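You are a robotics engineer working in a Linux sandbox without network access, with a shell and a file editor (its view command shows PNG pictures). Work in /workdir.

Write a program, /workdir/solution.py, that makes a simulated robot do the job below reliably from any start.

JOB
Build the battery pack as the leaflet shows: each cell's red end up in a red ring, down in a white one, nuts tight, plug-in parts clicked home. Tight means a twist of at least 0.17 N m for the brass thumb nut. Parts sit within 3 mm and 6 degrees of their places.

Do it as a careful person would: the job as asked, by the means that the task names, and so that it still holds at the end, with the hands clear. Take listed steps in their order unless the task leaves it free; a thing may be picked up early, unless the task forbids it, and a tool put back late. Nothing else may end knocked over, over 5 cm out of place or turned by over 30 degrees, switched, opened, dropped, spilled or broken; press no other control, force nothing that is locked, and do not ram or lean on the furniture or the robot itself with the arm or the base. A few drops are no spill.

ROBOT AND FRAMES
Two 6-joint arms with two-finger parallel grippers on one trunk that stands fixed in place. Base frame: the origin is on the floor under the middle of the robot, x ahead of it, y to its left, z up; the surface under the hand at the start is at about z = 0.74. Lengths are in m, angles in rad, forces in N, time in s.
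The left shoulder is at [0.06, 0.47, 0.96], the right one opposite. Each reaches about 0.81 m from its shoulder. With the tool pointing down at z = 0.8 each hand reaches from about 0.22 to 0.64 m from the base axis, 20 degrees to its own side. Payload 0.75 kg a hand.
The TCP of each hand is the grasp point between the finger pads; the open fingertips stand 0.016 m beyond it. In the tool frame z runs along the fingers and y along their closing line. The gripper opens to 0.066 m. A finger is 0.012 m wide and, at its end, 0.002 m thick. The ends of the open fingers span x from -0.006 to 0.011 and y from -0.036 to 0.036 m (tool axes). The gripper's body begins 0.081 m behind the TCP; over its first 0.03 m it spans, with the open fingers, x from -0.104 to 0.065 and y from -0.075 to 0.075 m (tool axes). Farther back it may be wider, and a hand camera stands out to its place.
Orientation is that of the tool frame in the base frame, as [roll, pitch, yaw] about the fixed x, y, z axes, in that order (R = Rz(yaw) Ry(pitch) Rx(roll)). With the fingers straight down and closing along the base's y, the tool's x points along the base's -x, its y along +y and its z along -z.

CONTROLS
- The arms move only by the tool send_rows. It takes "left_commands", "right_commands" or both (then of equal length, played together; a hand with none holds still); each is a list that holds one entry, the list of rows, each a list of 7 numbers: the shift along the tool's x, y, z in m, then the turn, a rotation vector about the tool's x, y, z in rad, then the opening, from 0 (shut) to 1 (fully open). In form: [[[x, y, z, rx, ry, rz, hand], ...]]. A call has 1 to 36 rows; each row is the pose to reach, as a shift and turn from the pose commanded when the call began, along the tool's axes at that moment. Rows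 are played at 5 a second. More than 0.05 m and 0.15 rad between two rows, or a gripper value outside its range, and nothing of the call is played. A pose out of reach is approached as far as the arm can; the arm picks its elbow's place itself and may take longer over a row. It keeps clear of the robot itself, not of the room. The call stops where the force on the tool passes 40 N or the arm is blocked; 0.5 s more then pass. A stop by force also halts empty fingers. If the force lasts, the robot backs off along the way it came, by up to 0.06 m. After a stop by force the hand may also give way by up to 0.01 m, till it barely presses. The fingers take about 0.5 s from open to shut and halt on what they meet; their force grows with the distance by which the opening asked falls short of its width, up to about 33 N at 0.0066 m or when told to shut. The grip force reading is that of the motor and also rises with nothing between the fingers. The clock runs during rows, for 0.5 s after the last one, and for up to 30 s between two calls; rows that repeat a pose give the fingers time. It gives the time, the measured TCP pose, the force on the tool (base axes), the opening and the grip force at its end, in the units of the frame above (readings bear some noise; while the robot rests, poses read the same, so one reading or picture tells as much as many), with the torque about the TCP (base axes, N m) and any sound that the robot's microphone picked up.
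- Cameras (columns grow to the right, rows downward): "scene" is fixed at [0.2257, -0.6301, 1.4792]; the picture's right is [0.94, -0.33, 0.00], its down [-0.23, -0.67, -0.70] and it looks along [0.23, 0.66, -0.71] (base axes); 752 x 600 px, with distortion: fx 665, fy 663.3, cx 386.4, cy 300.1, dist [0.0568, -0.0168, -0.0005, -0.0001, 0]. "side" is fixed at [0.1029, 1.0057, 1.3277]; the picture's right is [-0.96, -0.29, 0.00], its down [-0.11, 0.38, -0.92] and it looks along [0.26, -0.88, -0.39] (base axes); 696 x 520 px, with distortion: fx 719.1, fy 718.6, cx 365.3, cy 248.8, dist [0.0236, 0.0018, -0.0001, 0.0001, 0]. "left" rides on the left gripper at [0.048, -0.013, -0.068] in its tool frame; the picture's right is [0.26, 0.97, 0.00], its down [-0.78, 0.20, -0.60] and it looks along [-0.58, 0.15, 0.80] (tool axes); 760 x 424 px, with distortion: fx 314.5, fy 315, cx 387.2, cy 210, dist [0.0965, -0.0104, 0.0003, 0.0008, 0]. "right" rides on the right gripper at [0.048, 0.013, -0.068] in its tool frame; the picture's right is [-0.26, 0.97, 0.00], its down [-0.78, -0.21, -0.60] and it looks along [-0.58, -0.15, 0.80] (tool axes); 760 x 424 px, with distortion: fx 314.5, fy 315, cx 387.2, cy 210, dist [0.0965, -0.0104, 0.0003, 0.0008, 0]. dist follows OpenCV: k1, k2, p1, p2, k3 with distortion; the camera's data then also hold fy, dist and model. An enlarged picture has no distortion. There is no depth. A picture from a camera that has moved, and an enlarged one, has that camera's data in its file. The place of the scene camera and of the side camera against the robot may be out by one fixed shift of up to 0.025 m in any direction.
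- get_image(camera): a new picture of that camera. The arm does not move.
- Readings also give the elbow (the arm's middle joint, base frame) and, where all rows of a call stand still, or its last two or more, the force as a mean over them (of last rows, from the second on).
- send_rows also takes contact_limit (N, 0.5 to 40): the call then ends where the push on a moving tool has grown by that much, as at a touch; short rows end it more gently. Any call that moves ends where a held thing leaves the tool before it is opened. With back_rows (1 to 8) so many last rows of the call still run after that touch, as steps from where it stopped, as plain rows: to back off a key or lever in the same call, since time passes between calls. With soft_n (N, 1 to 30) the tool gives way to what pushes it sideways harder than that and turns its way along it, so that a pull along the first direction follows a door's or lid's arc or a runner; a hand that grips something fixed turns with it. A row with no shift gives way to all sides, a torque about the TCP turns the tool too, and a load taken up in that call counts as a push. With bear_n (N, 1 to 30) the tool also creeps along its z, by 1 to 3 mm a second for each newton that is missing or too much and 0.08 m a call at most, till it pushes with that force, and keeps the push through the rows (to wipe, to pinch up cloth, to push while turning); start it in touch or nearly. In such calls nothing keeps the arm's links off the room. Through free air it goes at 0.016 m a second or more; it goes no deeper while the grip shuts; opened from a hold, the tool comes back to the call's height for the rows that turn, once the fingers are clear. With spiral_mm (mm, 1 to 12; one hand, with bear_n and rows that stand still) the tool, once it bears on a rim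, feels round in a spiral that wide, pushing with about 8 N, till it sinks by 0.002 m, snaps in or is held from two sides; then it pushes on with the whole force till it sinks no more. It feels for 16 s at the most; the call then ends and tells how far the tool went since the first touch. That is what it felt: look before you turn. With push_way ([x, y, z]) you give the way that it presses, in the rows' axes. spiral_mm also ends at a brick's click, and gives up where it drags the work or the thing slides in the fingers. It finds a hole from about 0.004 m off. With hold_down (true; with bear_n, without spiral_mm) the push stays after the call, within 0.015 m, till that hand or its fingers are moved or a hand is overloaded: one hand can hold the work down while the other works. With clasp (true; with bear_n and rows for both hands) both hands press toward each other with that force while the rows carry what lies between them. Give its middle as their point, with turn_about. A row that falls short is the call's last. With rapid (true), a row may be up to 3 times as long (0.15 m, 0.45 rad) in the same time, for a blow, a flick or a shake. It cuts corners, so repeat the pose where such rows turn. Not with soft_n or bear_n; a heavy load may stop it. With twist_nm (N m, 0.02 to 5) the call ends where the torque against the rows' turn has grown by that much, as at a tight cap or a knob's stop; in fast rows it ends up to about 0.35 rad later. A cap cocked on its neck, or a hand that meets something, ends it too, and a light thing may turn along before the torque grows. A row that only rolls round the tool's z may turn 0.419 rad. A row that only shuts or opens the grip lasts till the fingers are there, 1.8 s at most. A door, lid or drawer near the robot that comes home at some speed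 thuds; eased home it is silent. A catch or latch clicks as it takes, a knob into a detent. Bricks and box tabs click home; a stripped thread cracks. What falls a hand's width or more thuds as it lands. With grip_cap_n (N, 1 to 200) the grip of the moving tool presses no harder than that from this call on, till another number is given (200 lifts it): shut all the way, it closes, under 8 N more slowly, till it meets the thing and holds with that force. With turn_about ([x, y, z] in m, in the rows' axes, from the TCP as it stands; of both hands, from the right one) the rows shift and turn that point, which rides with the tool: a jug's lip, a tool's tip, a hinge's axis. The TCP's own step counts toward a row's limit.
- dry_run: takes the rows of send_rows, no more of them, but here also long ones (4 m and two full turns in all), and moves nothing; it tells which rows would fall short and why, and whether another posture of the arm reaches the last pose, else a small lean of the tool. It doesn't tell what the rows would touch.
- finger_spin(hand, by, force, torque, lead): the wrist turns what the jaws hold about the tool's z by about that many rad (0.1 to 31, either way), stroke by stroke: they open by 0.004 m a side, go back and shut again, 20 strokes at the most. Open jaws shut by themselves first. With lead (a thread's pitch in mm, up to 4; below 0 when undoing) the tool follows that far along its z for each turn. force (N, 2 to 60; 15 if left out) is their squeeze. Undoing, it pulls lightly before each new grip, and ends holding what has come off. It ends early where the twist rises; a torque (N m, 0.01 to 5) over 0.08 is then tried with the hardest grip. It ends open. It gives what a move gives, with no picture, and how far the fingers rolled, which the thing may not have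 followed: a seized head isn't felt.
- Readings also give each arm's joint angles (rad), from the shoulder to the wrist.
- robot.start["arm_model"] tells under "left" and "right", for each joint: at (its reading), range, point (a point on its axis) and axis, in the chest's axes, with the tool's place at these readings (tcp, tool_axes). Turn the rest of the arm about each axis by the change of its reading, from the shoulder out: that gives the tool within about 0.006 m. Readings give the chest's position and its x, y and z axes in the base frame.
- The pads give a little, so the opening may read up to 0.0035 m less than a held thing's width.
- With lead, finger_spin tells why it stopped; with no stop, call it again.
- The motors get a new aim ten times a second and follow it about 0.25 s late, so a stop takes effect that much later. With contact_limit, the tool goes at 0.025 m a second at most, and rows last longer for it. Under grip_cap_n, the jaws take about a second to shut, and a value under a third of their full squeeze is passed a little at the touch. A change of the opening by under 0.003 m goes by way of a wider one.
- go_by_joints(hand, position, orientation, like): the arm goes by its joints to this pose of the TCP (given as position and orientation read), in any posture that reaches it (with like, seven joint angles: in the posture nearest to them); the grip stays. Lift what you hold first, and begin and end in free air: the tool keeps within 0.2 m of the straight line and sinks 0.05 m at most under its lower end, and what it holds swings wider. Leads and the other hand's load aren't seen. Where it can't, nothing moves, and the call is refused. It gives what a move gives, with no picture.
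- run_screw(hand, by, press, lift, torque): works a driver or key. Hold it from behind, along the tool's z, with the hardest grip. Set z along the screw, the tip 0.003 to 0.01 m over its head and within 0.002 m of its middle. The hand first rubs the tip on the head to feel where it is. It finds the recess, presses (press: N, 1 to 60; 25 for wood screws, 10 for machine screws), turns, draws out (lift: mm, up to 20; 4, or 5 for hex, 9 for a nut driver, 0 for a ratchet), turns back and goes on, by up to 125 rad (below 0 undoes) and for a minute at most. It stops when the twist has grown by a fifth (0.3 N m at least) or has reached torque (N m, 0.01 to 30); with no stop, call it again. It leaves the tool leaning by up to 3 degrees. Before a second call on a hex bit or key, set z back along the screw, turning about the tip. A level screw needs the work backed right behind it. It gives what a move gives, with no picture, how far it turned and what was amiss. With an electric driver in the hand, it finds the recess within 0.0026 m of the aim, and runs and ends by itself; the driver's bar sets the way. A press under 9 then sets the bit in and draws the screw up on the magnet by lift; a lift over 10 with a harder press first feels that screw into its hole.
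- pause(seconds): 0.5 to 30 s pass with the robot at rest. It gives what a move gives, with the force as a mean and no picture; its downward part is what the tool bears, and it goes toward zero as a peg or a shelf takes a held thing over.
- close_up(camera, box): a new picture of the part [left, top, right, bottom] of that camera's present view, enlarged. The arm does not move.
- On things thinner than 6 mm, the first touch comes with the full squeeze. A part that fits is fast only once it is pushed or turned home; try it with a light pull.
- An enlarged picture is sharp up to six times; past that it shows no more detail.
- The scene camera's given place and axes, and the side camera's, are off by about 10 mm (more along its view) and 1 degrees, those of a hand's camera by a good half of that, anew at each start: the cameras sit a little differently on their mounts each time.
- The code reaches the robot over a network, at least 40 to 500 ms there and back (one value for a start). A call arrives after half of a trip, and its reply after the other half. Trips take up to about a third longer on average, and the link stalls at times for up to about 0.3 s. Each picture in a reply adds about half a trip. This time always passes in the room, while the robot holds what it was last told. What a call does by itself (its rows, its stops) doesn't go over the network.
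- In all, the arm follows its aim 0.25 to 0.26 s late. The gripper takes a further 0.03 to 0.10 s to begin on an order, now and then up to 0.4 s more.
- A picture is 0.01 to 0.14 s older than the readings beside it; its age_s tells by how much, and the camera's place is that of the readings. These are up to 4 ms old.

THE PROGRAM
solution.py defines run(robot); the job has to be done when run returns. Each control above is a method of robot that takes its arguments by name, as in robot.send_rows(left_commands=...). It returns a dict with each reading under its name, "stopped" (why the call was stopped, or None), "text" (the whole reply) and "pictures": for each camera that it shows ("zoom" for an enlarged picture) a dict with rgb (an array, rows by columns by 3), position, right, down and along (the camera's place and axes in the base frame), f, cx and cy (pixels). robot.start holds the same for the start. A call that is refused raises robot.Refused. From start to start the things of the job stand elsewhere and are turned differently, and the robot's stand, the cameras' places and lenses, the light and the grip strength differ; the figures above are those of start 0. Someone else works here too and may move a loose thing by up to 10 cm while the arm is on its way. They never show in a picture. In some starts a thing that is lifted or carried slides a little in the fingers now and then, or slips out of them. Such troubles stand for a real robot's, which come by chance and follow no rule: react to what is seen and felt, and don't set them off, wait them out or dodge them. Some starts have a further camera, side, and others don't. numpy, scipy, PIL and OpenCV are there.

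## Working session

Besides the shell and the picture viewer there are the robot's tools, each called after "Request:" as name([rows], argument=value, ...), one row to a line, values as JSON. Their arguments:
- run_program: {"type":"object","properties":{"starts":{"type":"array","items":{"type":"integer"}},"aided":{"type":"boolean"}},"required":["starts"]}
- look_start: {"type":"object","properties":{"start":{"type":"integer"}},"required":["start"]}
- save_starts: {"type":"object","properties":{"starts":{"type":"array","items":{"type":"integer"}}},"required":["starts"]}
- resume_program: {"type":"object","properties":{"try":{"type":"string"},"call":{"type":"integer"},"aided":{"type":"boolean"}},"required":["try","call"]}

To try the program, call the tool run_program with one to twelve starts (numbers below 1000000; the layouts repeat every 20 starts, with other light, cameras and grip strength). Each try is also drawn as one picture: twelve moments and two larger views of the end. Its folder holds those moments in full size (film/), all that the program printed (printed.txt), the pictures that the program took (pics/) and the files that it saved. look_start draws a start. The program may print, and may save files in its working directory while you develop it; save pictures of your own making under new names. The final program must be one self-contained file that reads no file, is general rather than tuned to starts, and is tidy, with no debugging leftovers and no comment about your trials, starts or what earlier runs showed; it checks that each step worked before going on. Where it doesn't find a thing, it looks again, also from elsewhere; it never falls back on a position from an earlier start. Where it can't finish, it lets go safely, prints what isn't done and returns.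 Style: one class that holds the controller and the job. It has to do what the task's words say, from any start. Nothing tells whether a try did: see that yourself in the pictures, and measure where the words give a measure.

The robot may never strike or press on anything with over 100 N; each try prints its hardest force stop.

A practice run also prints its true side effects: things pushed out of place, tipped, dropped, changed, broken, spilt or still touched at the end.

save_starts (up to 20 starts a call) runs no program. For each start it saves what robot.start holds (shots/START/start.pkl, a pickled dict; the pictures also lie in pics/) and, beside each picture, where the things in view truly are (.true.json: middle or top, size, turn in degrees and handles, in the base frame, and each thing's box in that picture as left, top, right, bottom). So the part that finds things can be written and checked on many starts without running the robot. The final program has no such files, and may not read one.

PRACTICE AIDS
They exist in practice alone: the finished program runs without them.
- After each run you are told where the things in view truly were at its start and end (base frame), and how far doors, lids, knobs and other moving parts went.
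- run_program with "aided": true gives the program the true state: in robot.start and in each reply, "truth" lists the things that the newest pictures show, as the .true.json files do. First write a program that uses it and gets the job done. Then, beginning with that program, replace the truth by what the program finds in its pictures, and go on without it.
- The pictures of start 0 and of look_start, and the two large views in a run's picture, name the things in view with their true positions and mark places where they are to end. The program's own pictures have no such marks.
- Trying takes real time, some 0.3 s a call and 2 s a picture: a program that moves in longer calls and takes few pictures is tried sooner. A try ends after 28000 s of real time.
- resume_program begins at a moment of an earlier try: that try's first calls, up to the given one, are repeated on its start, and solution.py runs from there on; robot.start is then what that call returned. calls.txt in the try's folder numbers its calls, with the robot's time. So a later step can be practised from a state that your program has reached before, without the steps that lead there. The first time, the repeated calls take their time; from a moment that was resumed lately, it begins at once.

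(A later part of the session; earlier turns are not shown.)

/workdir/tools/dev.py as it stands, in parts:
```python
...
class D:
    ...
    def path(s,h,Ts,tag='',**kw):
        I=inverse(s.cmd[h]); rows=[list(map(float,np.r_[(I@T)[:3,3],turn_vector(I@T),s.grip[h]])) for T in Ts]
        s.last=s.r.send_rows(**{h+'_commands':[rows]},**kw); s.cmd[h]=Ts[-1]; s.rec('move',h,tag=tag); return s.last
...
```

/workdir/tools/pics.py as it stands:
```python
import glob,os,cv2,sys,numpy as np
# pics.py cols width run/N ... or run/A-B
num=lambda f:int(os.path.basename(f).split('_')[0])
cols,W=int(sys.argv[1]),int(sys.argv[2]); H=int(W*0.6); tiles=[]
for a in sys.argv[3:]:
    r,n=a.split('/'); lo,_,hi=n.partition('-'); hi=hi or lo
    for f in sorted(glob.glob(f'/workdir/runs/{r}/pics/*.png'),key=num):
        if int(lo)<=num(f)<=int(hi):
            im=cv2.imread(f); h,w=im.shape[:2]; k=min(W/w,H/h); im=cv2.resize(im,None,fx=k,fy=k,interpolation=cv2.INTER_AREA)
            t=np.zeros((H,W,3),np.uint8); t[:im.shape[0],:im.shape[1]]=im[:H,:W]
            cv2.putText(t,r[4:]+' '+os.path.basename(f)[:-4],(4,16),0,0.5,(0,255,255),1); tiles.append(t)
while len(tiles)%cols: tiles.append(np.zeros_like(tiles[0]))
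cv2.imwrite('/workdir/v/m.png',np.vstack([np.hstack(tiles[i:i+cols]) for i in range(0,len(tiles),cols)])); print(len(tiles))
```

Request:
run_program(starts=[104,209,310,411,512,613,714,815,916,1017])

```text
start 104: the program ran to its end; ended at 2040 s after 1042 calls; force stops 0; side effects: none; picture: runs/047_start104/film.png
truly, at the start (base frame, m): teal lithium cell middle [0.375, 0.245, 0.757], turned 90.0 degrees; teal lithium cell middle [0.375, 0.195, 0.757], turned 90.0 degrees; teal lithium cell middle [0.375, 0.145, 0.757], turned 90.0 degrees; teal lithium cell middle [0.375, 0.095, 0.757], turned 90.0 degrees; teal lithium cell middle [0.475, 0.245, 0.757], turned 90.0 degrees; teal lithium cell middle [0.475, 0.195, 0.757], turned 90.0 degrees; teal lithium cell middle [0.475, 0.145, 0.757], turned 90.0 degrees; teal lithium cell middle [0.475, 0.095, 0.757], turned 90.0 degrees; cell spacer grid middle [0.365, -0.272, 0.769], turned -90.0 degrees; copper contact plate middle [0.585, 0.225, 0.756], turned -90.0 degrees; copper contact plate middle [0.585, 0.14, 0.756], turned -90.0 degrees; battery pack cover middle [0.46, -0.272, 0.767], turned -90.0 degrees; brass thumb nut middle [0.555, 0.078, 0.754], turned 90.0 degrees; brass thumb nut middle [0.61, 0.078, 0.754], turned 90.0 degrees; green temperature probe middle [0.57, -0.262, 0.772], turned -90.0 degrees; blue blade fuse middle [0.57, -0.21, 0.761], turned -90.0 degrees
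truly, at the end (base frame, m): teal lithium cell middle [0.489, -0.068, 0.791], turned 135.0 degrees; teal lithium cell middle [0.489, -0.034, 0.791], turned 134.0 degrees; teal lithium cell middle [0.49, -0.008, 0.791], turned -44.0 degrees; teal lithium cell middle [0.524, -0.009, 0.791], turned 151.0 degrees; teal lithium cell middle [0.488, -0.094, 0.791], turned 180.0 degrees; teal lithium cell middle [0.522, -0.095, 0.79], turned -30.0 degrees; teal lithium cell middle [0.523, -0.069, 0.791], turned 134.0 degrees; teal lithium cell middle [0.523, -0.035, 0.791], turned -47.0 degrees; cell spacer grid middle [0.506, -0.051, 0.821], turned 89.0 degrees; copper contact plate middle [0.506, -0.081, 0.831], turned 89.0 degrees; copper contact plate middle [0.507, -0.021, 0.831], turned -89.0 degrees; battery pack cover middle [0.506, -0.052, 0.847], turned -91.0 degrees; brass thumb nut middle [0.507, 0.021, 0.853], turned -172.0 degrees; brass thumb nut middle [0.505, -0.123, 0.852], turned 104.0 degrees; green temperature probe middle [0.492, -0.052, 0.843], turned -80.0 degrees; blue blade fuse middle [0.515, -0.016, 0.858], turned -91.0 degrees
The pack is built.

start 209: the program ran to its end; ended at 2077 s after 1057 calls; force stops 1, the hardest at 40 N; side effects: none; picture: runs/047_start209/film.png
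truly, at the start (base frame, m): teal lithium cell middle [0.375, 0.245, 0.757], turned 90.0 degrees; teal lithium cell middle [0.375, 0.195, 0.757], turned 90.0 degrees; teal lithium cell middle [0.375, 0.145, 0.757], turned 90.0 degrees; teal lithium cell middle [0.375, 0.095, 0.757], turned 90.0 degrees; teal lithium cell middle [0.475, 0.245, 0.757], turned 90.0 degrees; teal lithium cell middle [0.475, 0.195, 0.757], turned 90.0 degrees; teal lithium cell middle [0.475, 0.145, 0.757], turned 90.0 degrees; teal lithium cell middle [0.475, 0.095, 0.757], turned 90.0 degrees; cell spacer grid middle [0.365, -0.272, 0.769], turned -90.0 degrees; copper contact plate middle [0.585, 0.225, 0.756], turned -90.0 degrees; copper contact plate middle [0.585, 0.14, 0.756], turned -90.0 degrees; battery pack cover middle [0.46, -0.272, 0.767], turned -90.0 degrees; brass thumb nut middle [0.555, 0.078, 0.754], turned 90.0 degrees; brass thumb nut middle [0.61, 0.078, 0.754], turned 90.0 degrees; green temperature probe middle [0.57, -0.262, 0.772], turned -90.0 degrees; blue blade fuse middle [0.57, -0.21, 0.761], turned -90.0 degrees
truly, at the end (base frame, m): teal lithium cell middle [0.487, -0.07, 0.791], turned 136.0 degrees; teal lithium cell middle [0.487, -0.036, 0.791], turned 136.0 degrees; teal lithium cell middle [0.486, -0.01, 0.791], turned -42.0 degrees; teal lithium cell middle [0.52, -0.01, 0.791], turned 152.0 degrees; teal lithium cell middle [0.487, -0.096, 0.791], turned 179.0 degrees; teal lithium cell middle [0.521, -0.096, 0.79], turned -42.0 degrees; teal lithium cell middle [0.521, -0.07, 0.791], turned 134.0 degrees; teal lithium cell middle [0.521, -0.036, 0.791], turned -43.0 degrees; cell spacer grid middle [0.504, -0.053, 0.821], turned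 90.0 degrees; copper contact plate middle [0.504, -0.082, 0.831], turned 91.0 degrees; copper contact plate middle [0.504, -0.022, 0.831], turned -89.0 degrees; battery pack cover middle [0.504, -0.052, 0.847], turned -90.0 degrees; brass thumb nut middle [0.503, 0.019, 0.853], turned -166.0 degrees; brass thumb nut middle [0.504, -0.125, 0.852], turned -21.0 degrees; green temperature probe middle [0.49, -0.052, 0.843], turned 9.0 degrees; blue blade fuse middle [0.512, -0.016, 0.859], turned -90.0 degrees
The pack is built.

start 310: the program ran to its end; ended at 2393 s after 1132 calls; force stops 0; side effects: none; picture: runs/047_start310/film.png
truly, at the start (base frame, m): teal lithium cell middle [0.375, 0.245, 0.757], turned 90.0 degrees; teal lithium cell middle [0.375, 0.195, 0.757], turned 90.0 degrees; teal lithium cell middle [0.375, 0.145, 0.757], turned 90.0 degrees; teal lithium cell middle [0.375, 0.095, 0.757], turned 90.0 degrees; teal lithium cell middle [0.475, 0.245, 0.757], turned 90.0 degrees; teal lithium cell middle [0.475, 0.195, 0.757], turned 90.0 degrees; teal lithium cell middle [0.475, 0.145, 0.757], turned 90.0 degrees; teal lithium cell middle [0.475, 0.095, 0.757], turned 90.0 degrees; cell spacer grid middle [0.365, -0.272, 0.769], turned -90.0 degrees; copper contact plate middle [0.585, 0.225, 0.756], turned -90.0 degrees; copper contact plate middle [0.585, 0.14, 0.756], turned -90.0 degrees; battery pack cover middle [0.46, -0.272, 0.767], turned -90.0 degrees; brass thumb nut middle [0.555, 0.078, 0.754], turned 90.0 degrees; brass thumb nut middle [0.61, 0.078, 0.754], turned 90.0 degrees; green temperature probe middle [0.57, -0.262, 0.772], turned -90.0 degrees; blue blade fuse middle [0.57, -0.21, 0.761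], turned -90.0 degrees
truly, at the end (base frame, m): teal lithium cell middle [0.491, -0.068, 0.791], turned 133.0 degrees; teal lithium cell middle [0.492, -0.034, 0.791], turned 134.0 degrees; teal lithium cell middle [0.493, -0.008, 0.791], turned -42.0 degrees; teal lithium cell middle [0.527, -0.009, 0.791], turned 148.0 degrees; teal lithium cell middle [0.49, -0.094, 0.791], turned -180.0 degrees; teal lithium cell middle [0.524, -0.095, 0.79], turned -46.0 degrees; teal lithium cell middle [0.525, -0.069, 0.791], turned 132.0 degrees; teal lithium cell middle [0.526, -0.035, 0.791], turned -47.0 degrees; cell spacer grid middle [0.508, -0.052, 0.821], turned 88.0 degrees; copper contact plate middle [0.508, -0.081, 0.831], turned 89.0 degrees; copper contact plate middle [0.509, -0.021, 0.831], turned -89.0 degrees; battery pack cover middle [0.509, -0.051, 0.847], turned -92.0 degrees; brass thumb nut middle [0.511, 0.021, 0.853], turned -170.0 degrees; brass thumb nut middle [0.506, -0.123, 0.852], turned 64.0 degrees; green temperature probe middle [0.495, -0.051, 0.843], turned 26.0 degrees; blue blade fuse middle [0.518, -0.016, 0.858], turned -92.0 degrees
The pack is built.

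start 411: the program ran to its end; ended at 2373 s after 1126 calls; force stops 0; side effects: none; picture: runs/047_start411/film.png
truly, at the start (base frame, m): teal lithium cell middle [0.375, 0.245, 0.757], turned 90.0 degrees; teal lithium cell middle [0.375, 0.195, 0.757], turned 90.0 degrees; teal lithium cell middle [0.375, 0.145, 0.757], turned 90.0 degrees; teal lithium cell middle [0.375, 0.095, 0.757], turned 90.0 degrees; teal lithium cell middle [0.475, 0.245, 0.757], turned 90.0 degrees; teal lithium cell middle [0.475, 0.195, 0.757], turned 90.0 degrees; teal lithium cell middle [0.475, 0.145, 0.757], turned 90.0 degrees; teal lithium cell middle [0.475, 0.095, 0.757], turned 90.0 degrees; cell spacer grid middle [0.365, -0.272, 0.769], turned -90.0 degrees; copper contact plate middle [0.585, 0.225, 0.756], turned -90.0 degrees; copper contact plate middle [0.585, 0.14, 0.756], turned -90.0 degrees; battery pack cover middle [0.46, -0.272, 0.767], turned -90.0 degrees; brass thumb nut middle [0.555, 0.078, 0.754], turned 90.0 degrees; brass thumb nut middle [0.61, 0.078, 0.754], turned 90.0 degrees; green temperature probe middle [0.57, -0.262, 0.772], turned -90.0 degrees; blue blade fuse middle [0.57, -0.21, 0.761], turned -90.0 degrees
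truly, at the end (base frame, m): teal lithium cell middle [0.486, -0.069, 0.791], turned 135.0 degrees; teal lithium cell middle [0.486, -0.035, 0.791], turned 134.0 degrees; teal lithium cell middle [0.486, -0.009, 0.791], turned -44.0 degrees; teal lithium cell middle [0.52, -0.009, 0.791], turned 135.0 degrees; teal lithium cell middle [0.486, -0.095, 0.791], turned 179.0 degrees; teal lithium cell middle [0.52, -0.095, 0.79], turned -44.0 degrees; teal lithium cell middle [0.52, -0.069, 0.791], turned 134.0 degrees; teal lithium cell middle [0.52, -0.035, 0.791], turned -45.0 degrees; cell spacer grid middle [0.503, -0.052, 0.821], turned 90.0 degrees; copper contact plate middle [0.504, -0.082, 0.831], turned 89.0 degrees; copper contact plate middle [0.503, -0.022, 0.831], turned -91.0 degrees; battery pack cover middle [0.504, -0.052, 0.847], turned -91.0 degrees; brass thumb nut middle [0.504, 0.02, 0.853], turned -123.0 degrees; brass thumb nut middle [0.503, -0.124, 0.852], turned -1.0 degrees; green temperature probe middle [0.49, -0.052, 0.843], turned -63.0 degrees; blue blade fuse middle [0.512, -0.016, 0.858], turned -91.0 degrees
The pack is built.

start 512: the program ran to its end; ended at 2036 s after 1023 calls; force stops 0; side effects: none; picture: runs/047_start512/film.png
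truly, at the start (base frame, m): teal lithium cell middle [0.375, 0.245, 0.757], turned 90.0 degrees; teal lithium cell middle [0.375, 0.195, 0.757], turned 90.0 degrees; teal lithium cell middle [0.375, 0.145, 0.757], turned 90.0 degrees; teal lithium cell middle [0.375, 0.095, 0.757], turned 90.0 degrees; teal lithium cell middle [0.475, 0.245, 0.757], turned 90.0 degrees; teal lithium cell middle [0.475, 0.195, 0.757], turned 90.0 degrees; teal lithium cell middle [0.475, 0.145, 0.757], turned 90.0 degrees; teal lithium cell middle [0.475, 0.095, 0.757], turned 90.0 degrees; cell spacer grid middle [0.365, -0.272, 0.769], turned -90.0 degrees; copper contact plate middle [0.585, 0.225, 0.756], turned -90.0 degrees; copper contact plate middle [0.585, 0.14, 0.756], turned -90.0 degrees; battery pack cover middle [0.46, -0.272, 0.767], turned -90.0 degrees; brass thumb nut middle [0.555, 0.078, 0.754], turned 90.0 degrees; brass thumb nut middle [0.61, 0.078, 0.754], turned 90.0 degrees; green temperature probe middle [0.57, -0.262, 0.772], turned -90.0 degrees; blue blade fuse middle [0.57, -0.21, 0.761], turned -90.0 degrees
truly, at the end (base frame, m): teal lithium cell middle [0.484, -0.067, 0.791], turned 136.0 degrees; teal lithium cell middle [0.484, -0.034, 0.791], turned 150.0 degrees; teal lithium cell middle [0.483, -0.008, 0.791], turned -42.0 degrees; teal lithium cell middle [0.517, -0.007, 0.791], turned 134.0 degrees; teal lithium cell middle [0.484, -0.094, 0.791], turned 178.0 degrees; teal lithium cell middle [0.518, -0.094, 0.79], turned -47.0 degrees; teal lithium cell middle [0.518, -0.067, 0.791], turned 135.0 degrees; teal lithium cell middle [0.518, -0.034, 0.791], turned -44.0 degrees; cell spacer grid middle [0.501, -0.051, 0.821], turned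 90.0 degrees; copper contact plate middle [0.501, -0.081, 0.831], turned 89.0 degrees; copper contact plate middle [0.5, -0.02, 0.831], turned -90.0 degrees; battery pack cover middle [0.501, -0.05, 0.847], turned -90.0 degrees; brass thumb nut middle [0.5, 0.021, 0.853], turned -129.0 degrees; brass thumb nut middle [0.501, -0.123, 0.852], turned 39.0 degrees; green temperature probe middle [0.487, -0.05, 0.843], turned 24.0 degrees; blue blade fuse middle [0.509, -0.014, 0.858], turned -90.0 degrees
Trouble: the nut is not where it was.
The pack is built.

start 613: the program ran to its end; ended at 2477 s after 1158 calls; force stops 0; side effects: none; picture: runs/047_start613/film.png
truly, at the start (base frame, m): teal lithium cell middle [0.375, 0.245, 0.757], turned 90.0 degrees; teal lithium cell middle [0.375, 0.195, 0.757], turned 90.0 degrees; teal lithium cell middle [0.375, 0.145, 0.757], turned 90.0 degrees; teal lithium cell middle [0.375, 0.095, 0.757], turned 90.0 degrees; teal lithium cell middle [0.475, 0.245, 0.757], turned 90.0 degrees; teal lithium cell middle [0.475, 0.195, 0.757], turned 90.0 degrees; teal lithium cell middle [0.475, 0.145, 0.757], turned 90.0 degrees; teal lithium cell middle [0.475, 0.095, 0.757], turned 90.0 degrees; cell spacer grid middle [0.365, -0.272, 0.769], turned -90.0 degrees; copper contact plate middle [0.585, 0.225, 0.756], turned -90.0 degrees; copper contact plate middle [0.585, 0.14, 0.756], turned -90.0 degrees; battery pack cover middle [0.46, -0.272, 0.767], turned -90.0 degrees; brass thumb nut middle [0.555, 0.078, 0.754], turned 90.0 degrees; brass thumb nut middle [0.61, 0.078, 0.754], turned 90.0 degrees; green temperature probe middle [0.57, -0.262, 0.772], turned -90.0 degrees; blue blade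 fuse middle [0.57, -0.21, 0.761], turned -90.0 degrees
truly, at the end (base frame, m): teal lithium cell middle [0.487, -0.066, 0.791], turned 135.0 degrees; teal lithium cell middle [0.487, -0.032, 0.791], turned 134.0 degrees; teal lithium cell middle [0.488, -0.006, 0.791], turned -44.0 degrees; teal lithium cell middle [0.522, -0.006, 0.791], turned 148.0 degrees; teal lithium cell middle [0.487, -0.092, 0.79], turned -179.0 degrees; teal lithium cell middle [0.521, -0.092, 0.79], turned -9.0 degrees; teal lithium cell middle [0.521, -0.066, 0.791], turned 134.0 degrees; teal lithium cell middle [0.521, -0.032, 0.791], turned -63.0 degrees; cell spacer grid middle [0.504, -0.049, 0.821], turned 89.0 degrees; copper contact plate middle [0.504, -0.079, 0.831], turned -91.0 degrees; copper contact plate middle [0.505, -0.019, 0.831], turned -90.0 degrees; battery pack cover middle [0.504, -0.049, 0.847], turned -91.0 degrees; brass thumb nut middle [0.505, 0.023, 0.853], turned -152.0 degrees; brass thumb nut middle [0.503, -0.121, 0.852], turned 89.0 degrees; green temperature probe middle [0.49, -0.049, 0.843], turned -60.0 degrees; blue blade fuse middle [0.513, -0.013, 0.858], turned -91.0 degrees
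Trouble: the cell slipped from the fingers.
Trouble: the cell slipped from the fingers.
The pack is built.

start 714: the program ran to its end; ended at 2032 s after 1010 calls; force stops 0; side effects: none; picture: runs/047_start714/film.png
truly, at the start (base frame, m): teal lithium cell middle [0.375, 0.245, 0.757], turned 90.0 degrees; teal lithium cell middle [0.375, 0.195, 0.757], turned 90.0 degrees; teal lithium cell middle [0.375, 0.145, 0.757], turned 90.0 degrees; teal lithium cell middle [0.375, 0.095, 0.757], turned 90.0 degrees; teal lithium cell middle [0.475, 0.245, 0.757], turned 90.0 degrees; teal lithium cell middle [0.475, 0.195, 0.757], turned 90.0 degrees; teal lithium cell middle [0.475, 0.145, 0.757], turned 90.0 degrees; teal lithium cell middle [0.475, 0.095, 0.757], turned 90.0 degrees; cell spacer grid middle [0.365, -0.272, 0.769], turned -90.0 degrees; copper contact plate middle [0.585, 0.225, 0.756], turned -90.0 degrees; copper contact plate middle [0.585, 0.14, 0.756], turned -90.0 degrees; battery pack cover middle [0.46, -0.272, 0.767], turned -90.0 degrees; brass thumb nut middle [0.555, 0.078, 0.754], turned 90.0 degrees; brass thumb nut middle [0.61, 0.078, 0.754], turned 90.0 degrees; green temperature probe middle [0.57, -0.262, 0.772], turned -90.0 degrees; blue blade fuse middle [0.57, -0.21, 0.761], turned -90.0 degrees
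truly, at the end (base frame, m): teal lithium cell middle [0.489, -0.071, 0.791], turned 134.0 degrees; teal lithium cell middle [0.489, -0.037, 0.791], turned 134.0 degrees; teal lithium cell middle [0.49, -0.011, 0.791], turned -45.0 degrees; teal lithium cell middle [0.524, -0.011, 0.791], turned 136.0 degrees; teal lithium cell middle [0.488, -0.097, 0.791], turned 180.0 degrees; teal lithium cell middle [0.522, -0.098, 0.79], turned -46.0 degrees; teal lithium cell middle [0.523, -0.071, 0.791], turned 148.0 degrees; teal lithium cell middle [0.523, -0.038, 0.791], turned -46.0 degrees; cell spacer grid middle [0.506, -0.054, 0.821], turned 89.0 degrees; copper contact plate middle [0.506, -0.084, 0.831], turned 88.0 degrees; copper contact plate middle [0.506, -0.024, 0.831], turned -91.0 degrees; battery pack cover middle [0.506, -0.054, 0.847], turned -91.0 degrees; brass thumb nut middle [0.507, 0.018, 0.853], turned -129.0 degrees; brass thumb nut middle [0.504, -0.126, 0.852], turned 60.0 degrees; green temperature probe middle [0.492, -0.054, 0.843], turned -80.0 degrees; blue blade fuse middle [0.515, -0.018, 0.858], turned -91.0 degrees
The pack is built.

start 815: the program ran to its end; ended at 2224 s after 1085 calls; force stops 0; side effects: none; picture: runs/047_start815/film.png
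truly, at the start (base frame, m): teal lithium cell middle [0.375, 0.245, 0.757], turned 90.0 degrees; teal lithium cell middle [0.375, 0.195, 0.757], turned 90.0 degrees; teal lithium cell middle [0.375, 0.145, 0.757], turned 90.0 degrees; teal lithium cell middle [0.375, 0.095, 0.757], turned 90.0 degrees; teal lithium cell middle [0.475, 0.245, 0.757], turned 90.0 degrees; teal lithium cell middle [0.475, 0.195, 0.757], turned 90.0 degrees; teal lithium cell middle [0.475, 0.145, 0.757], turned 90.0 degrees; teal lithium cell middle [0.475, 0.095, 0.757], turned 90.0 degrees; cell spacer grid middle [0.365, -0.272, 0.769], turned -90.0 degrees; copper contact plate middle [0.585, 0.225, 0.756], turned -90.0 degrees; copper contact plate middle [0.585, 0.14, 0.756], turned -90.0 degrees; battery pack cover middle [0.46, -0.272, 0.767], turned -90.0 degrees; brass thumb nut middle [0.555, 0.078, 0.754], turned 90.0 degrees; brass thumb nut middle [0.61, 0.078, 0.754], turned 90.0 degrees; green temperature probe middle [0.57, -0.262, 0.772], turned -90.0 degrees; blue blade fuse middle [0.57, -0.21, 0.761], turned -90.0 degrees
truly, at the end (base frame, m): teal lithium cell middle [0.494, -0.072, 0.791], turned 135.0 degrees; teal lithium cell middle [0.495, -0.039, 0.791], turned 135.0 degrees; teal lithium cell middle [0.496, -0.013, 0.791], turned -59.0 degrees; teal lithium cell middle [0.53, -0.014, 0.791], turned 149.0 degrees; teal lithium cell middle [0.493, -0.098, 0.791], turned 178.0 degrees; teal lithium cell middle [0.526, -0.1, 0.79], turned -47.0 degrees; teal lithium cell middle [0.528, -0.074, 0.791], turned 133.0 degrees; teal lithium cell middle [0.529, -0.04, 0.791], turned -47.0 degrees; cell spacer grid middle [0.511, -0.056, 0.821], turned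 88.0 degrees; copper contact plate middle [0.51, -0.086, 0.831], turned 88.0 degrees; copper contact plate middle [0.512, -0.026, 0.831], turned -91.0 degrees; battery pack cover middle [0.511, -0.057, 0.847], turned -92.0 degrees; brass thumb nut middle [0.514, 0.016, 0.853], turned 174.0 degrees; brass thumb nut middle [0.508, -0.128, 0.852], turned 91.0 degrees; green temperature probe middle [0.498, -0.056, 0.843], turned -82.0 degrees; blue blade fuse middle [0.521, -0.02, 0.858], turned -92.0 degrees
The pack is built.

start 916: the program ran to its end; ended at 2066 s after 1041 calls; force stops 0; side effects: none; picture: runs/047_start916/film.png
truly, at the start (base frame, m): teal lithium cell middle [0.375, 0.245, 0.757], turned 90.0 degrees; teal lithium cell middle [0.375, 0.195, 0.757], turned 90.0 degrees; teal lithium cell middle [0.375, 0.145, 0.757], turned 90.0 degrees; teal lithium cell middle [0.375, 0.095, 0.757], turned 90.0 degrees; teal lithium cell middle [0.475, 0.245, 0.757], turned 90.0 degrees; teal lithium cell middle [0.475, 0.195, 0.757], turned 90.0 degrees; teal lithium cell middle [0.475, 0.145, 0.757], turned 90.0 degrees; teal lithium cell middle [0.475, 0.095, 0.757], turned 90.0 degrees; cell spacer grid middle [0.365, -0.272, 0.769], turned -90.0 degrees; copper contact plate middle [0.585, 0.225, 0.756], turned -90.0 degrees; copper contact plate middle [0.585, 0.14, 0.756], turned -90.0 degrees; battery pack cover middle [0.46, -0.272, 0.767], turned -90.0 degrees; brass thumb nut middle [0.555, 0.078, 0.754], turned 90.0 degrees; brass thumb nut middle [0.61, 0.078, 0.754], turned 90.0 degrees; green temperature probe middle [0.57, -0.262, 0.772], turned -90.0 degrees; blue blade fuse middle [0.57, -0.21, 0.761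], turned -90.0 degrees
truly, at the end (base frame, m): teal lithium cell middle [0.486, -0.067, 0.791], turned 136.0 degrees; teal lithium cell middle [0.486, -0.034, 0.791], turned 134.0 degrees; teal lithium cell middle [0.485, -0.007, 0.791], turned -29.0 degrees; teal lithium cell middle [0.519, -0.007, 0.791], turned 150.0 degrees; teal lithium cell middle [0.486, -0.094, 0.791], turned -180.0 degrees; teal lithium cell middle [0.52, -0.093, 0.79], turned -31.0 degrees; teal lithium cell middle [0.52, -0.067, 0.791], turned 135.0 degrees; teal lithium cell middle [0.519, -0.034, 0.791], turned -45.0 degrees; cell spacer grid middle [0.503, -0.051, 0.821], turned 90.0 degrees; copper contact plate middle [0.503, -0.08, 0.831], turned 90.0 degrees; copper contact plate middle [0.503, -0.02, 0.831], turned -90.0 degrees; battery pack cover middle [0.503, -0.051, 0.847], turned -90.0 degrees; brass thumb nut middle [0.502, 0.022, 0.853], turned 177.0 degrees; brass thumb nut middle [0.503, -0.122, 0.852], turned 42.0 degrees; green temperature probe middle [0.489, -0.051, 0.843], turned -63.0 degrees; blue blade fuse middle [0.511, -0.014, 0.858], turned -90.0 degrees
The pack is built.

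start 1017: the program ran to its end; ended at 2358 s after 1071 calls; force stops 1, the hardest at 40 N; side effects: none; picture: runs/047_start1017/film.png
truly, at the start (base frame, m): teal lithium cell middle [0.375, 0.245, 0.757], turned 90.0 degrees; teal lithium cell middle [0.375, 0.195, 0.757], turned 90.0 degrees; teal lithium cell middle [0.375, 0.145, 0.757], turned 90.0 degrees; teal lithium cell middle [0.375, 0.095, 0.757], turned 90.0 degrees; teal lithium cell middle [0.475, 0.245, 0.757], turned 90.0 degrees; teal lithium cell middle [0.475, 0.195, 0.757], turned 90.0 degrees; teal lithium cell middle [0.475, 0.145, 0.757], turned 90.0 degrees; teal lithium cell middle [0.475, 0.095, 0.757], turned 90.0 degrees; cell spacer grid middle [0.365, -0.272, 0.769], turned -90.0 degrees; copper contact plate middle [0.585, 0.225, 0.756], turned -90.0 degrees; copper contact plate middle [0.585, 0.14, 0.756], turned -90.0 degrees; battery pack cover middle [0.46, -0.272, 0.767], turned -90.0 degrees; brass thumb nut middle [0.555, 0.078, 0.754], turned 90.0 degrees; brass thumb nut middle [0.61, 0.078, 0.754], turned 90.0 degrees; green temperature probe middle [0.57, -0.262, 0.772], turned -90.0 degrees; blue blade fuse middle [0.57, -0.21, 0.761], turned -90.0 degrees
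truly, at the end (base frame, m): teal lithium cell middle [0.484, -0.068, 0.791], turned 140.0 degrees; teal lithium cell middle [0.484, -0.035, 0.791], turned 149.0 degrees; teal lithium cell middle [0.484, -0.008, 0.791], turned -45.0 degrees; teal lithium cell middle [0.518, -0.009, 0.791], turned 134.0 degrees; teal lithium cell middle [0.484, -0.094, 0.791], turned -173.0 degrees; teal lithium cell middle [0.518, -0.095, 0.79], turned -48.0 degrees; teal lithium cell middle [0.518, -0.069, 0.791], turned 149.0 degrees; teal lithium cell middle [0.518, -0.035, 0.791], turned -15.0 degrees; cell spacer grid middle [0.501, -0.052, 0.821], turned 90.0 degrees; copper contact plate middle [0.5, -0.082, 0.831], turned 89.0 degrees; copper contact plate middle [0.501, -0.021, 0.831], turned -90.0 degrees; battery pack cover middle [0.501, -0.052, 0.847], turned -90.0 degrees; brass thumb nut middle [0.501, 0.02, 0.853], turned -141.0 degrees; brass thumb nut middle [0.501, -0.124, 0.852], turned 63.0 degrees; green temperature probe middle [0.487, -0.052, 0.843], turned 8.0 degrees; blue blade fuse middle [0.51, -0.016, 0.859], turned -90.0 degrees
Trouble: the cell slipped from the fingers.
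The pack is built.
```

```bash
cd /workdir; for s in 209 1017; do echo $s; grep -n -i "stop" runs/047_start$s/calls.txt | grep -vi "twist\|torque\|sank" | cut -c1-260 | head; done; head -3 runs/047_start209/calls.txt | cut -c1-200; ls tools; for r in runs/047_*; do echo -n "$r twist stops: "; grep -ci "torque grew" $r/calls.txt; done
```

```text
209
1017
1 0.2 s get_image
2 0.3 s get_image
3 1.2 s go_by_joints
after.py
afterz.py
bp.py
build.py
cal1.py
cal2.py
dev.py
devrun.py
dimfit.py
e.py
exp_nut1.py
fing.py
fit1.py
fit2.py
fr.py
lib.py
mont.py
near.py
pics.py
plan.py
probeset.py
probetest.py
reg.py
show.py
sil.py
stats.py
sub.py
t.py
t2.py
tr.py
wrapper.py
wrapper_keep.py
runs/047_start1017 twist stops: 0
runs/047_start104 twist stops: 0
runs/047_start209 twist stops: 0
runs/047_start310 twist stops: 0
runs/047_start411 twist stops: 0
runs/047_start512 twist stops: 0
runs/047_start613 twist stops: 0
runs/047_start714 twist stops: 0
runs/047_start815 twist stops: 0
runs/047_start916 twist stops: 0
```

```bash
cd /workdir; cat > tools/t2.py <<'EOF'
import sys
for s in ('209','1017','104'):
    L=[l.split() for l in open(f'/workdir/runs/047_start{s}/calls.txt')]
    t=[0]+[float(l[1]) for l in L]
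    out=[]
    for i,l in enumerate(L):
        k={'send_rows':'','close_up':'Z','get_image':'I','go_by_joints':'J'}.get(l[3],l[3])
        out.append((int(l[0]),k if k else '%.1f'%(t[i+1]-t[i])))
    n=len(out)
    print(s,n)
    line=''
    for i,(c,x) in enumerate(out):
        if c>=n-215:
            if x=='Z': line+=' |%d'%c
            else: line+=' '+x
    print(line)
    print('J at',[c for c,x in out if x=='J'])
EOF
python3 tools/t2.py; head -c 600 runs/047_start209/calls.txt | tail -n 5
```

```text
209 1057
 3.5 1.6 3.6 |845 3.1 3.6 1.6 3.6 |850 3.3 3.6 2.0 3.6 |855 2.9 3.6 2.0 3.6 |860 5.5 3.7 |863 3.0 3.6 1.4 3.6 |868 3.3 3.5 1.6 3.6 |873 3.1 3.6 2.0 3.6 |878 4.2 8.3 |881 2.6 1.2 1.2 1.1 3.6 |887 5.4 3.7 |890 2.9 3.7 1.8 3.6 |895 2.9 5.8 1.2 2.4 J 2.7 4.0 |903 3.5 1.2 1.2 3.6 |908 2.0 6.0 1.6 3.8 |913 4.4 3.6 |916 1.9 6.0 1.4 3.6 |921 1.9 2.3 1.2 2.3 J 3.5 2.8 |929 2.6 1.2 1.2 3.6 |934 5.5 3.7 |937 5.5 3.6 |940 2.9 1.6 1.2 2.4 J 4.1 4.2 |948 3.6 1.2 1.2 3.6 |953 2.0 1.3 1.2 2.4 2.9 |959 1.5 1.2 1.2 1.5 2.5 J 3.5 3.4 |968 2.0 1.2 |971 2.1 1.2 1.2 4.2 1.6 2.3 J 5.7 |980 1.9 1.2 1.1 1.2 1.6 2.4 3.1 3.1 |989 |990 1.7 1.2 0.9 |994 |995 1.9 1.2 1.2 3.8 1.6 2.4 J 3.4 5.6 |1005 1.8 1.4 1.2 1.1 1.2 1.6 2.4 6.5 3.3 |1015 |1016 2.9 1.1 1.0 |1020 |1021 3.4 1.1 1.4 1.2 1.2 1.2 1.3 1.2 1.2 1.2 1.2 17.3 0.8 1.6 1.6 J 3.4 1.2 3.3 |1041 |1042 4.0 1.1 1.0 |1046 |1047 3.5 1.1 4.2 1.6 2.4 1.6 3.2 1.6 J 4.2
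J at [3, 22, 609, 900, 926, 945, 965, 978, 1002, 1037, 1056]
1017 1071
 3.7 |857 3.6 3.7 1.4 3.8 |862 4.9 9.6 |865 3.1 1.4 1.4 1.4 3.8 |871 3.3 6.2 1.4 3.8 |876 3.4 5.4 1.4 3.7 |881 3.5 5.4 1.3 3.8 |886 3.4 5.4 1.7 3.8 |891 3.3 5.8 1.4 3.8 |896 3.4 6.2 1.4 3.8 |901 3.4 6.1 1.4 3.8 |906 3.2 1.2 1.4 2.6 J 4.7 4.2 |914 3.7 1.4 1.3 1.4 3.8 |920 4.7 3.7 |923 2.2 6.2 2.2 3.8 |928 2.0 5.8 2.2 3.8 |933 2.3 6.1 2.2 3.8 |938 2.2 6.2 2.0 3.8 |943 2.1 6.2 2.2 3.8 |948 2.3 2.9 1.6 2.6 J 3.7 3.0 |956 3.0 1.4 1.4 1.4 3.8 |962 3.3 2.4 1.4 2.6 J 3.9 4.4 |970 3.7 1.4 1.4 3.8 |975 2.3 2.8 1.4 2.6 3.1 |981 1.8 1.4 1.3 1.8 2.6 J 3.7 3.6 |990 2.7 |992 2.7 1.4 1.4 1.4 4.2 1.8 2.5 J 6.0 |1002 2.2 1.3 1.4 1.4 1.0 2.6 J 3.3 3.3 |1012 |1013 2.0 1.2 |1016 |1017 2.0 1.4 1.3 6.4 1.0 2.0 J 3.2 1.2 3.2 |1028 |1029 2.0 1.2 |1032 |1033 2.0 1.4 1.3 1.4 4.9 1.8 2.6 J 3.6 5.6 |1044 2.0 1.4 1.4 1.4 1.4 1.7 2.6 6.6 3.5 |1054 |1055 3.9 1.4 1.2 |1059 |1060 4.0 1.4 1.4 4.7 1.8 2.6 1.8 3.5 1.7 J 4.4
J at [3, 4, 911, 953, 967, 987, 1000, 1009, 1024, 1041, 1070]
104 1042
 1.1 3.6 |829 5.4 3.6 |832 3.0 3.6 1.2 3.6 |837 2.8 3.6 1.6 3.6 |842 3.2 3.5 1.2 3.6 |847 3.0 3.6 1.2 3.5 |852 3.0 3.6 1.2 3.6 |857 3.2 3.6 1.2 3.6 |862 4.1 8.6 |865 2.7 1.2 1.2 1.1 1.2 3.6 |872 2.8 3.6 1.2 3.6 |877 2.9 3.5 1.2 3.6 |882 2.9 5.2 1.0 3.6 |887 5.1 3.6 |890 2.9 1.2 1.0 2.4 J 4.4 4.2 |898 3.8 1.2 1.1 3.6 |903 2.0 3.9 1.6 3.6 |908 1.9 6.0 2.0 3.6 |913 4.4 3.6 |916 2.0 6.0 1.1 3.6 |921 2.0 1.8 1.6 2.4 J 3.5 2.8 |929 2.6 1.1 1.2 3.6 |934 5.3 3.6 |937 2.6 1.0 1.2 2.3 J 4.3 4.2 |945 3.7 1.1 1.2 3.6 |950 1.9 1.6 1.6 2.4 3.0 |956 1.5 1.2 1.2 1.6 2.4 J 3.5 3.3 |965 2.4 |967 2.4 1.1 1.2 1.4 1.4 1.2 1.2 1.2 1.1 3.7 1.6 2.4 J 5.8 |982 1.9 1.1 1.2 1.2 1.2 1.5 2.4 3.1 3.2 |992 |993 1.6 1.2 0.9 |997 |998 2.5 1.1 1.2 1.2 1.4 1.1 1.2 1.2 3.6 1.5 2.4 J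 3.3 3.8 |1013 1.7 1.1 1.2 1.2 1.2 1.6 2.3 3.9 3.3 |1023 |1024 3.3 1.2 1.2 1.0 |1029 |1030 3.4 1.1 1.2 1.2 5.5 1.5 2.4 1.6 3.3 1.5 J 3.6
J at [3, 4, 895, 926, 942, 962, 980, 1010, 1041]
28 45.5 s send_rows
29 45.5 s close_up
30 49.1 s send_rows
31 49.2 s close_up
32
```

```bash
cd /workdir; cat > tools/t2.py <<'EOF'
import glob,os
for r in sorted(glob.glob('/workdir/runs/047_*')):
    L=[l.split() for l in open(r+'/calls.txt')]
    t=[0]+[float(l[1]) for l in L]
    J=[int(l[0]) for l in L if l[3]=='go_by_joints']
    print(os.path.basename(r),len(L),'J',J[2:], 'long',[(i+1,round(t[i+1]-t[i],1)) for i in range(len(L)-110,len(L)) if t[i+1]-t[i]>9])
EOF
python3 tools/t2.py; python3 tools/pics.py 4 390 047_start209/1015-1047 047_start1017/1012-1033
```

```text
047_start1017 1071 J [911, 953, 967, 987, 1000, 1009, 1024, 1041, 1070] long []
047_start104 1042 J [895, 926, 942, 962, 980, 1010, 1041] long []
047_start209 1057 J [609, 900, 926, 945, 965, 978, 1002, 1037, 1056] long [(1033, 17.3)]
047_start310 1132 J [947, 1027, 1047, 1067, 1079, 1104, 1131] long []
047_start411 1126 J [943, 1003, 1024, 1051, 1064, 1088, 1125] long []
047_start512 1023 J [885, 911, 924, 945, 965, 994, 1022] long []
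047_start613 1158 J [103, 319, 960, 1023, 1049, 1075, 1088, 1114, 1157] long []
047_start714 1010 J [878, 906, 919, 939, 952, 976, 1009] long []
047_start815 1085 J [934, 963, 976, 1008, 1021, 1056, 1084] long []
047_start916 1041 J [900, 934, 947, 976, 989, 1012, 1040] long []
8
```

View /workdir/v/m.png

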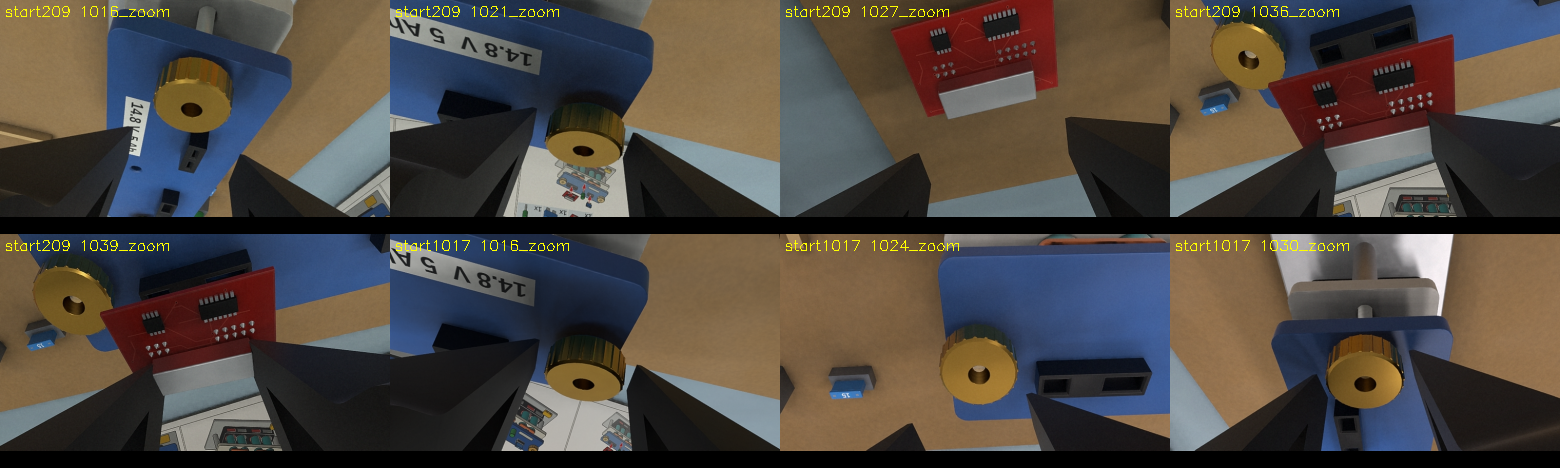

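```bash
cd /workdir; a=$(ls runs/047_start209/pics | grep png | sort -n | tail -9 | sed 's/_.*//; s/^0*//; s/^/047_start209\//'); b=$(ls runs/047_start1017/pics | grep png | sort -n | tail -14 | head -9 | sed 's/_.*//; s/^0*//; s/^/047_start1017\//'); python3 tools/pics.py 5 320 $a $b; python3 - <<'EOF'
for s,a,b in (('209',575,625),):
    L=[l.split() for l in open(f'/workdir/runs/047_start{s}/calls.txt')]
    t=[0]+[float(l[1]) for l in L]
    print(' '.join(('|%d'%(i+1) if L[i][3]=='close_up' else 'J' if L[i][3][0]=='g' else '%.1f'%(t[i+1]-t[i])) for i in range(a-40,b)))
EOF
```

```text
20
1.6 2.4 |538 7.4 |540 1.9 1.2 1.1 1.2 1.6 2.4 3.1 3.3 |549 2.7 1.1 1.0 |553 2.8 1.2 1.2 1.2 1.1 1.2 1.2 1.2 1.1 1.6 2.4 3.3 1.4 |567 7.1 3.8 |570 1.7 1.2 1.2 1.2 1.6 2.3 4.5 |578 1.6 1.1 |581 1.7 1.2 1.2 1.1 1.2 |587 4.1 1.6 2.3 9.8 |592 1.9 1.2 1.2 1.1 1.6 2.4 1.4 5.7 |601 1.8 1.2 1.2 1.2 1.2 0.8 2.4 J 5.1 3.8 |612 1.7 1.2 1.2 1.1 1.6 2.4 3.5 |620 2.6 1.2 |623 2.7 1.2
```

View /workdir/v/m.png

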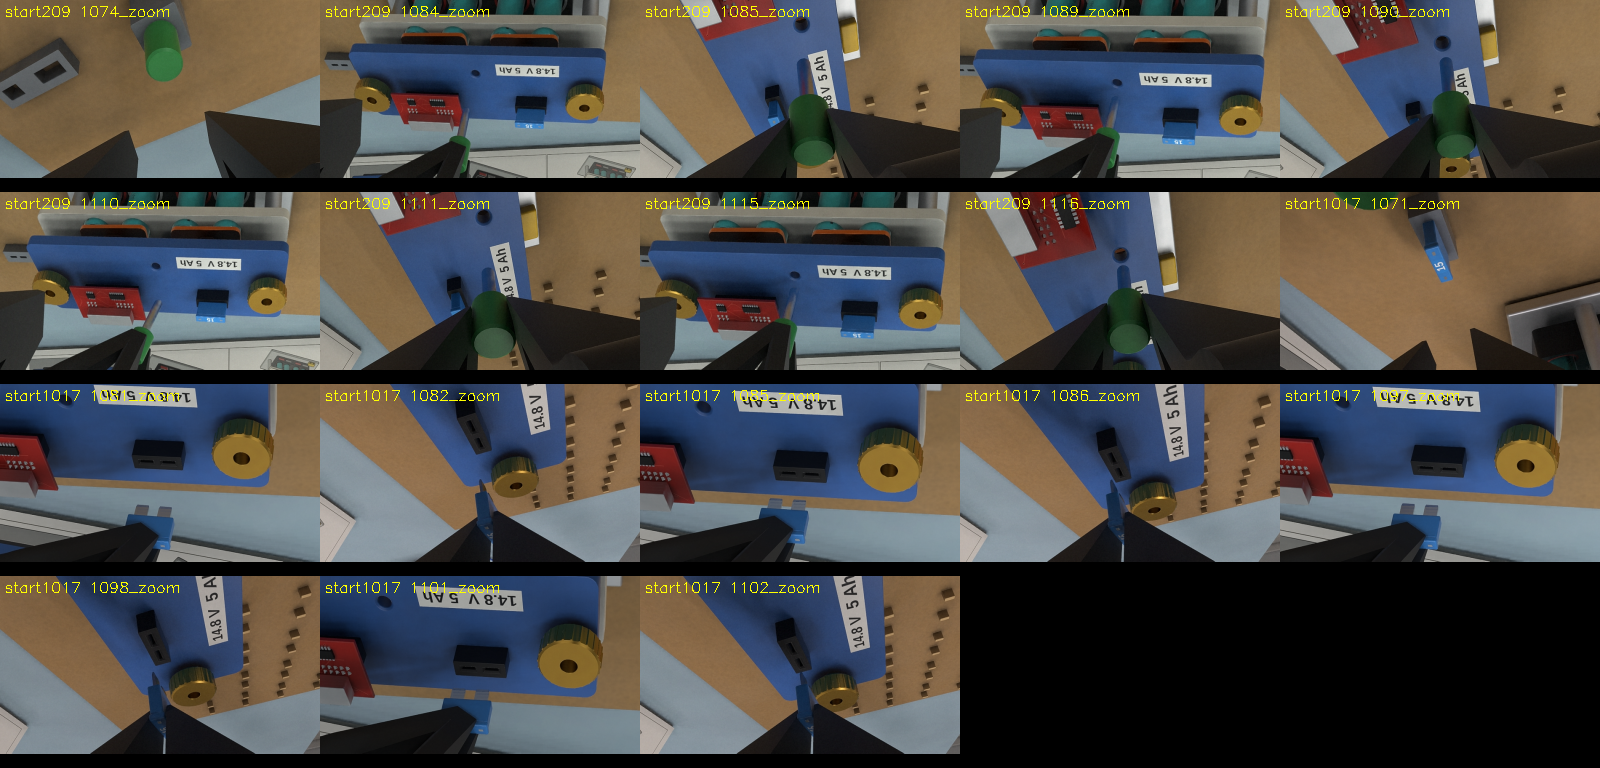

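```bash
cd /workdir; cmp solution.py final_047.py && echo same; ls -d */047_* 2>/dev/null | head -20; ls; sed -n 1,60p tools/pics.py
```

```text
same
runs/047_start1017
runs/047_start104
runs/047_start209
runs/047_start310
runs/047_start411
runs/047_start512
runs/047_start613
runs/047_start714
runs/047_start815
runs/047_start916
final.py
final_040.py
final_047.py
old
pics
runs
shots
solution.py
src
src_032
src_039
src_040
src_043b
src_047
start0
tools
v
import glob,os,cv2,sys,numpy as np
# pics.py cols width run/N ... or run/A-B
num=lambda f:int(os.path.basename(f).split('_')[0])
cols,W=int(sys.argv[1]),int(sys.argv[2]); H=int(W*0.6); tiles=[]
for a in sys.argv[3:]:
    r,n=a.split('/'); lo,_,hi=n.partition('-'); hi=hi or lo
    for f in sorted(glob.glob(f'/workdir/runs/{r}/pics/*.png'),key=num):
        if int(lo)<=num(f)<=int(hi):
            im=cv2.imread(f); h,w=im.shape[:2]; k=min(W/w,H/h); im=cv2.resize(im,None,fx=k,fy=k,interpolation=cv2.INTER_AREA)
            t=np.zeros((H,W,3),np.uint8); t[:im.shape[0],:im.shape[1]]=im[:H,:W]
            cv2.putText(t,r[4:]+' '+os.path.basename(f)[:-4],(4,16),0,0.5,(0,255,255),1); tiles.append(t)
while len(tiles)%cols: tiles.append(np.zeros_like(tiles[0]))
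cv2.imwrite('/workdir/v/m.png',np.vstack([np.hstack(tiles[i:i+cols]) for i in range(0,len(tiles),cols)])); print(len(tiles))
```

```bash
cd /workdir; r=runs/047_start104; ls $r; ls $r/film; ls $r/pics | grep png | wc -l; ls $r/pics | grep png | sort -n | tr '\n' ' ' | cut -c1-6000; echo; cat $r/printed.txt | head -30
```

```text
calls.txt
film
film.png
pics
printed.txt
solution.py
00_0s.png
01_62s.png
02_114s.png
03_192s.png
04_305s.png
05_468s.png
06_717s.png
07_889s.png
08_1098s.png
09_1353s.png
10_1668s.png
11_2040s.png
194
000_left.png 000_right.png 000_scene.png 000_side.png 001_left.png 002_right.png 008_right.png 010_zoom.png 013_zoom.png 015_zoom.png 018_zoom.png 020_zoom.png 023_zoom.png 025_zoom.png 028_zoom.png 032_zoom.png 034_zoom.png 037_zoom.png 039_zoom.png 042_zoom.png 044_zoom.png 047_left.png 049_left.png 053_right.png 056_right.png 058_right.png 060_right.png 063_left.png 065_left.png 067_left.png 071_right.png 075_zoom.png 077_zoom.png 089_zoom.png 100_zoom.png 105_zoom.png 121_zoom.png 124_zoom.png 127_zoom.png 136_zoom.png 146_zoom.png 158_zoom.png 168_zoom.png 172_zoom.png 184_zoom.png 189_zoom.png 205_zoom.png 208_zoom.png 210_zoom.png 223_zoom.png 233_zoom.png 237_zoom.png 251_zoom.png 255_zoom.png 257_zoom.png 267_zoom.png 276_zoom.png 281_zoom.png 294_zoom.png 296_zoom.png 299_zoom.png 309_zoom.png 319_zoom.png 323_zoom.png 338_zoom.png 341_zoom.png 344_zoom.png 356_zoom.png 365_zoom.png 369_zoom.png 382_zoom.png 384_zoom.png 386_zoom.png 397_zoom.png 406_zoom.png 411_zoom.png 425_zoom.png 427_zoom.png 429_zoom.png 441_zoom.png 451_zoom.png 456_zoom.png 470_zoom.png 473_zoom.png 484_zoom.png 487_zoom.png 506_zoom.png 510_zoom.png 518_zoom.png 521_zoom.png 531_zoom.png 534_zoom.png 542_zoom.png 552_zoom.png 560_zoom.png 563_zoom.png 574_zoom.png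 576_zoom.png 585_zoom.png 590_zoom.png 605_zoom.png 608_zoom.png 615_zoom.png 618_zoom.png 626_zoom.png 631_zoom.png 639_zoom.png 650_zoom.png 658_zoom.png 661_zoom.png 668_zoom.png 674_zoom.png 680_zoom.png 683_zoom.png 688_zoom.png 693_zoom.png 698_zoom.png 701_zoom.png 707_zoom.png 712_zoom.png 717_zoom.png 722_zoom.png 727_zoom.png 733_zoom.png 738_zoom.png 743_zoom.png 748_zoom.png 753_zoom.png 758_zoom.png 764_zoom.png 769_zoom.png 774_zoom.png 777_zoom.png 782_zoom.png 787_zoom.png 792_zoom.png 797_zoom.png 802_zoom.png 805_zoom.png 808_zoom.png 813_zoom.png 816_zoom.png 822_zoom.png 825_zoom.png 830_zoom.png 835_zoom.png 840_zoom.png 845_zoom.png 850_zoom.png 856_zoom.png 861_zoom.png 866_zoom.png 871_zoom.png 876_zoom.png 881_zoom.png 886_zoom.png 892_zoom.png 895_zoom.png 900_zoom.png 905_zoom.png 910_zoom.png 915_zoom.png 920_zoom.png 925_zoom.png 929_zoom.png 936_zoom.png 941_zoom.png 946_zoom.png 951_zoom.png 954_zoom.png 962_zoom.png 968_zoom.png 973_zoom.png 978_zoom.png 981_zoom.png 986_zoom.png 994_zoom.png 999_zoom.png 1002_zoom.png 1011_zoom.png 1016_zoom.png 1022_zoom.png 1031_zoom.png 1033_zoom.png 1048_zoom.png 1059_zoom.png 1060_zoom.png 1064_zoom.png 1065_zoom.png 1080_zoom.png 1090_zoom.png 1091_zoom.png 1096_zoom.png 1097_zoom.png 

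The pack is built.
```

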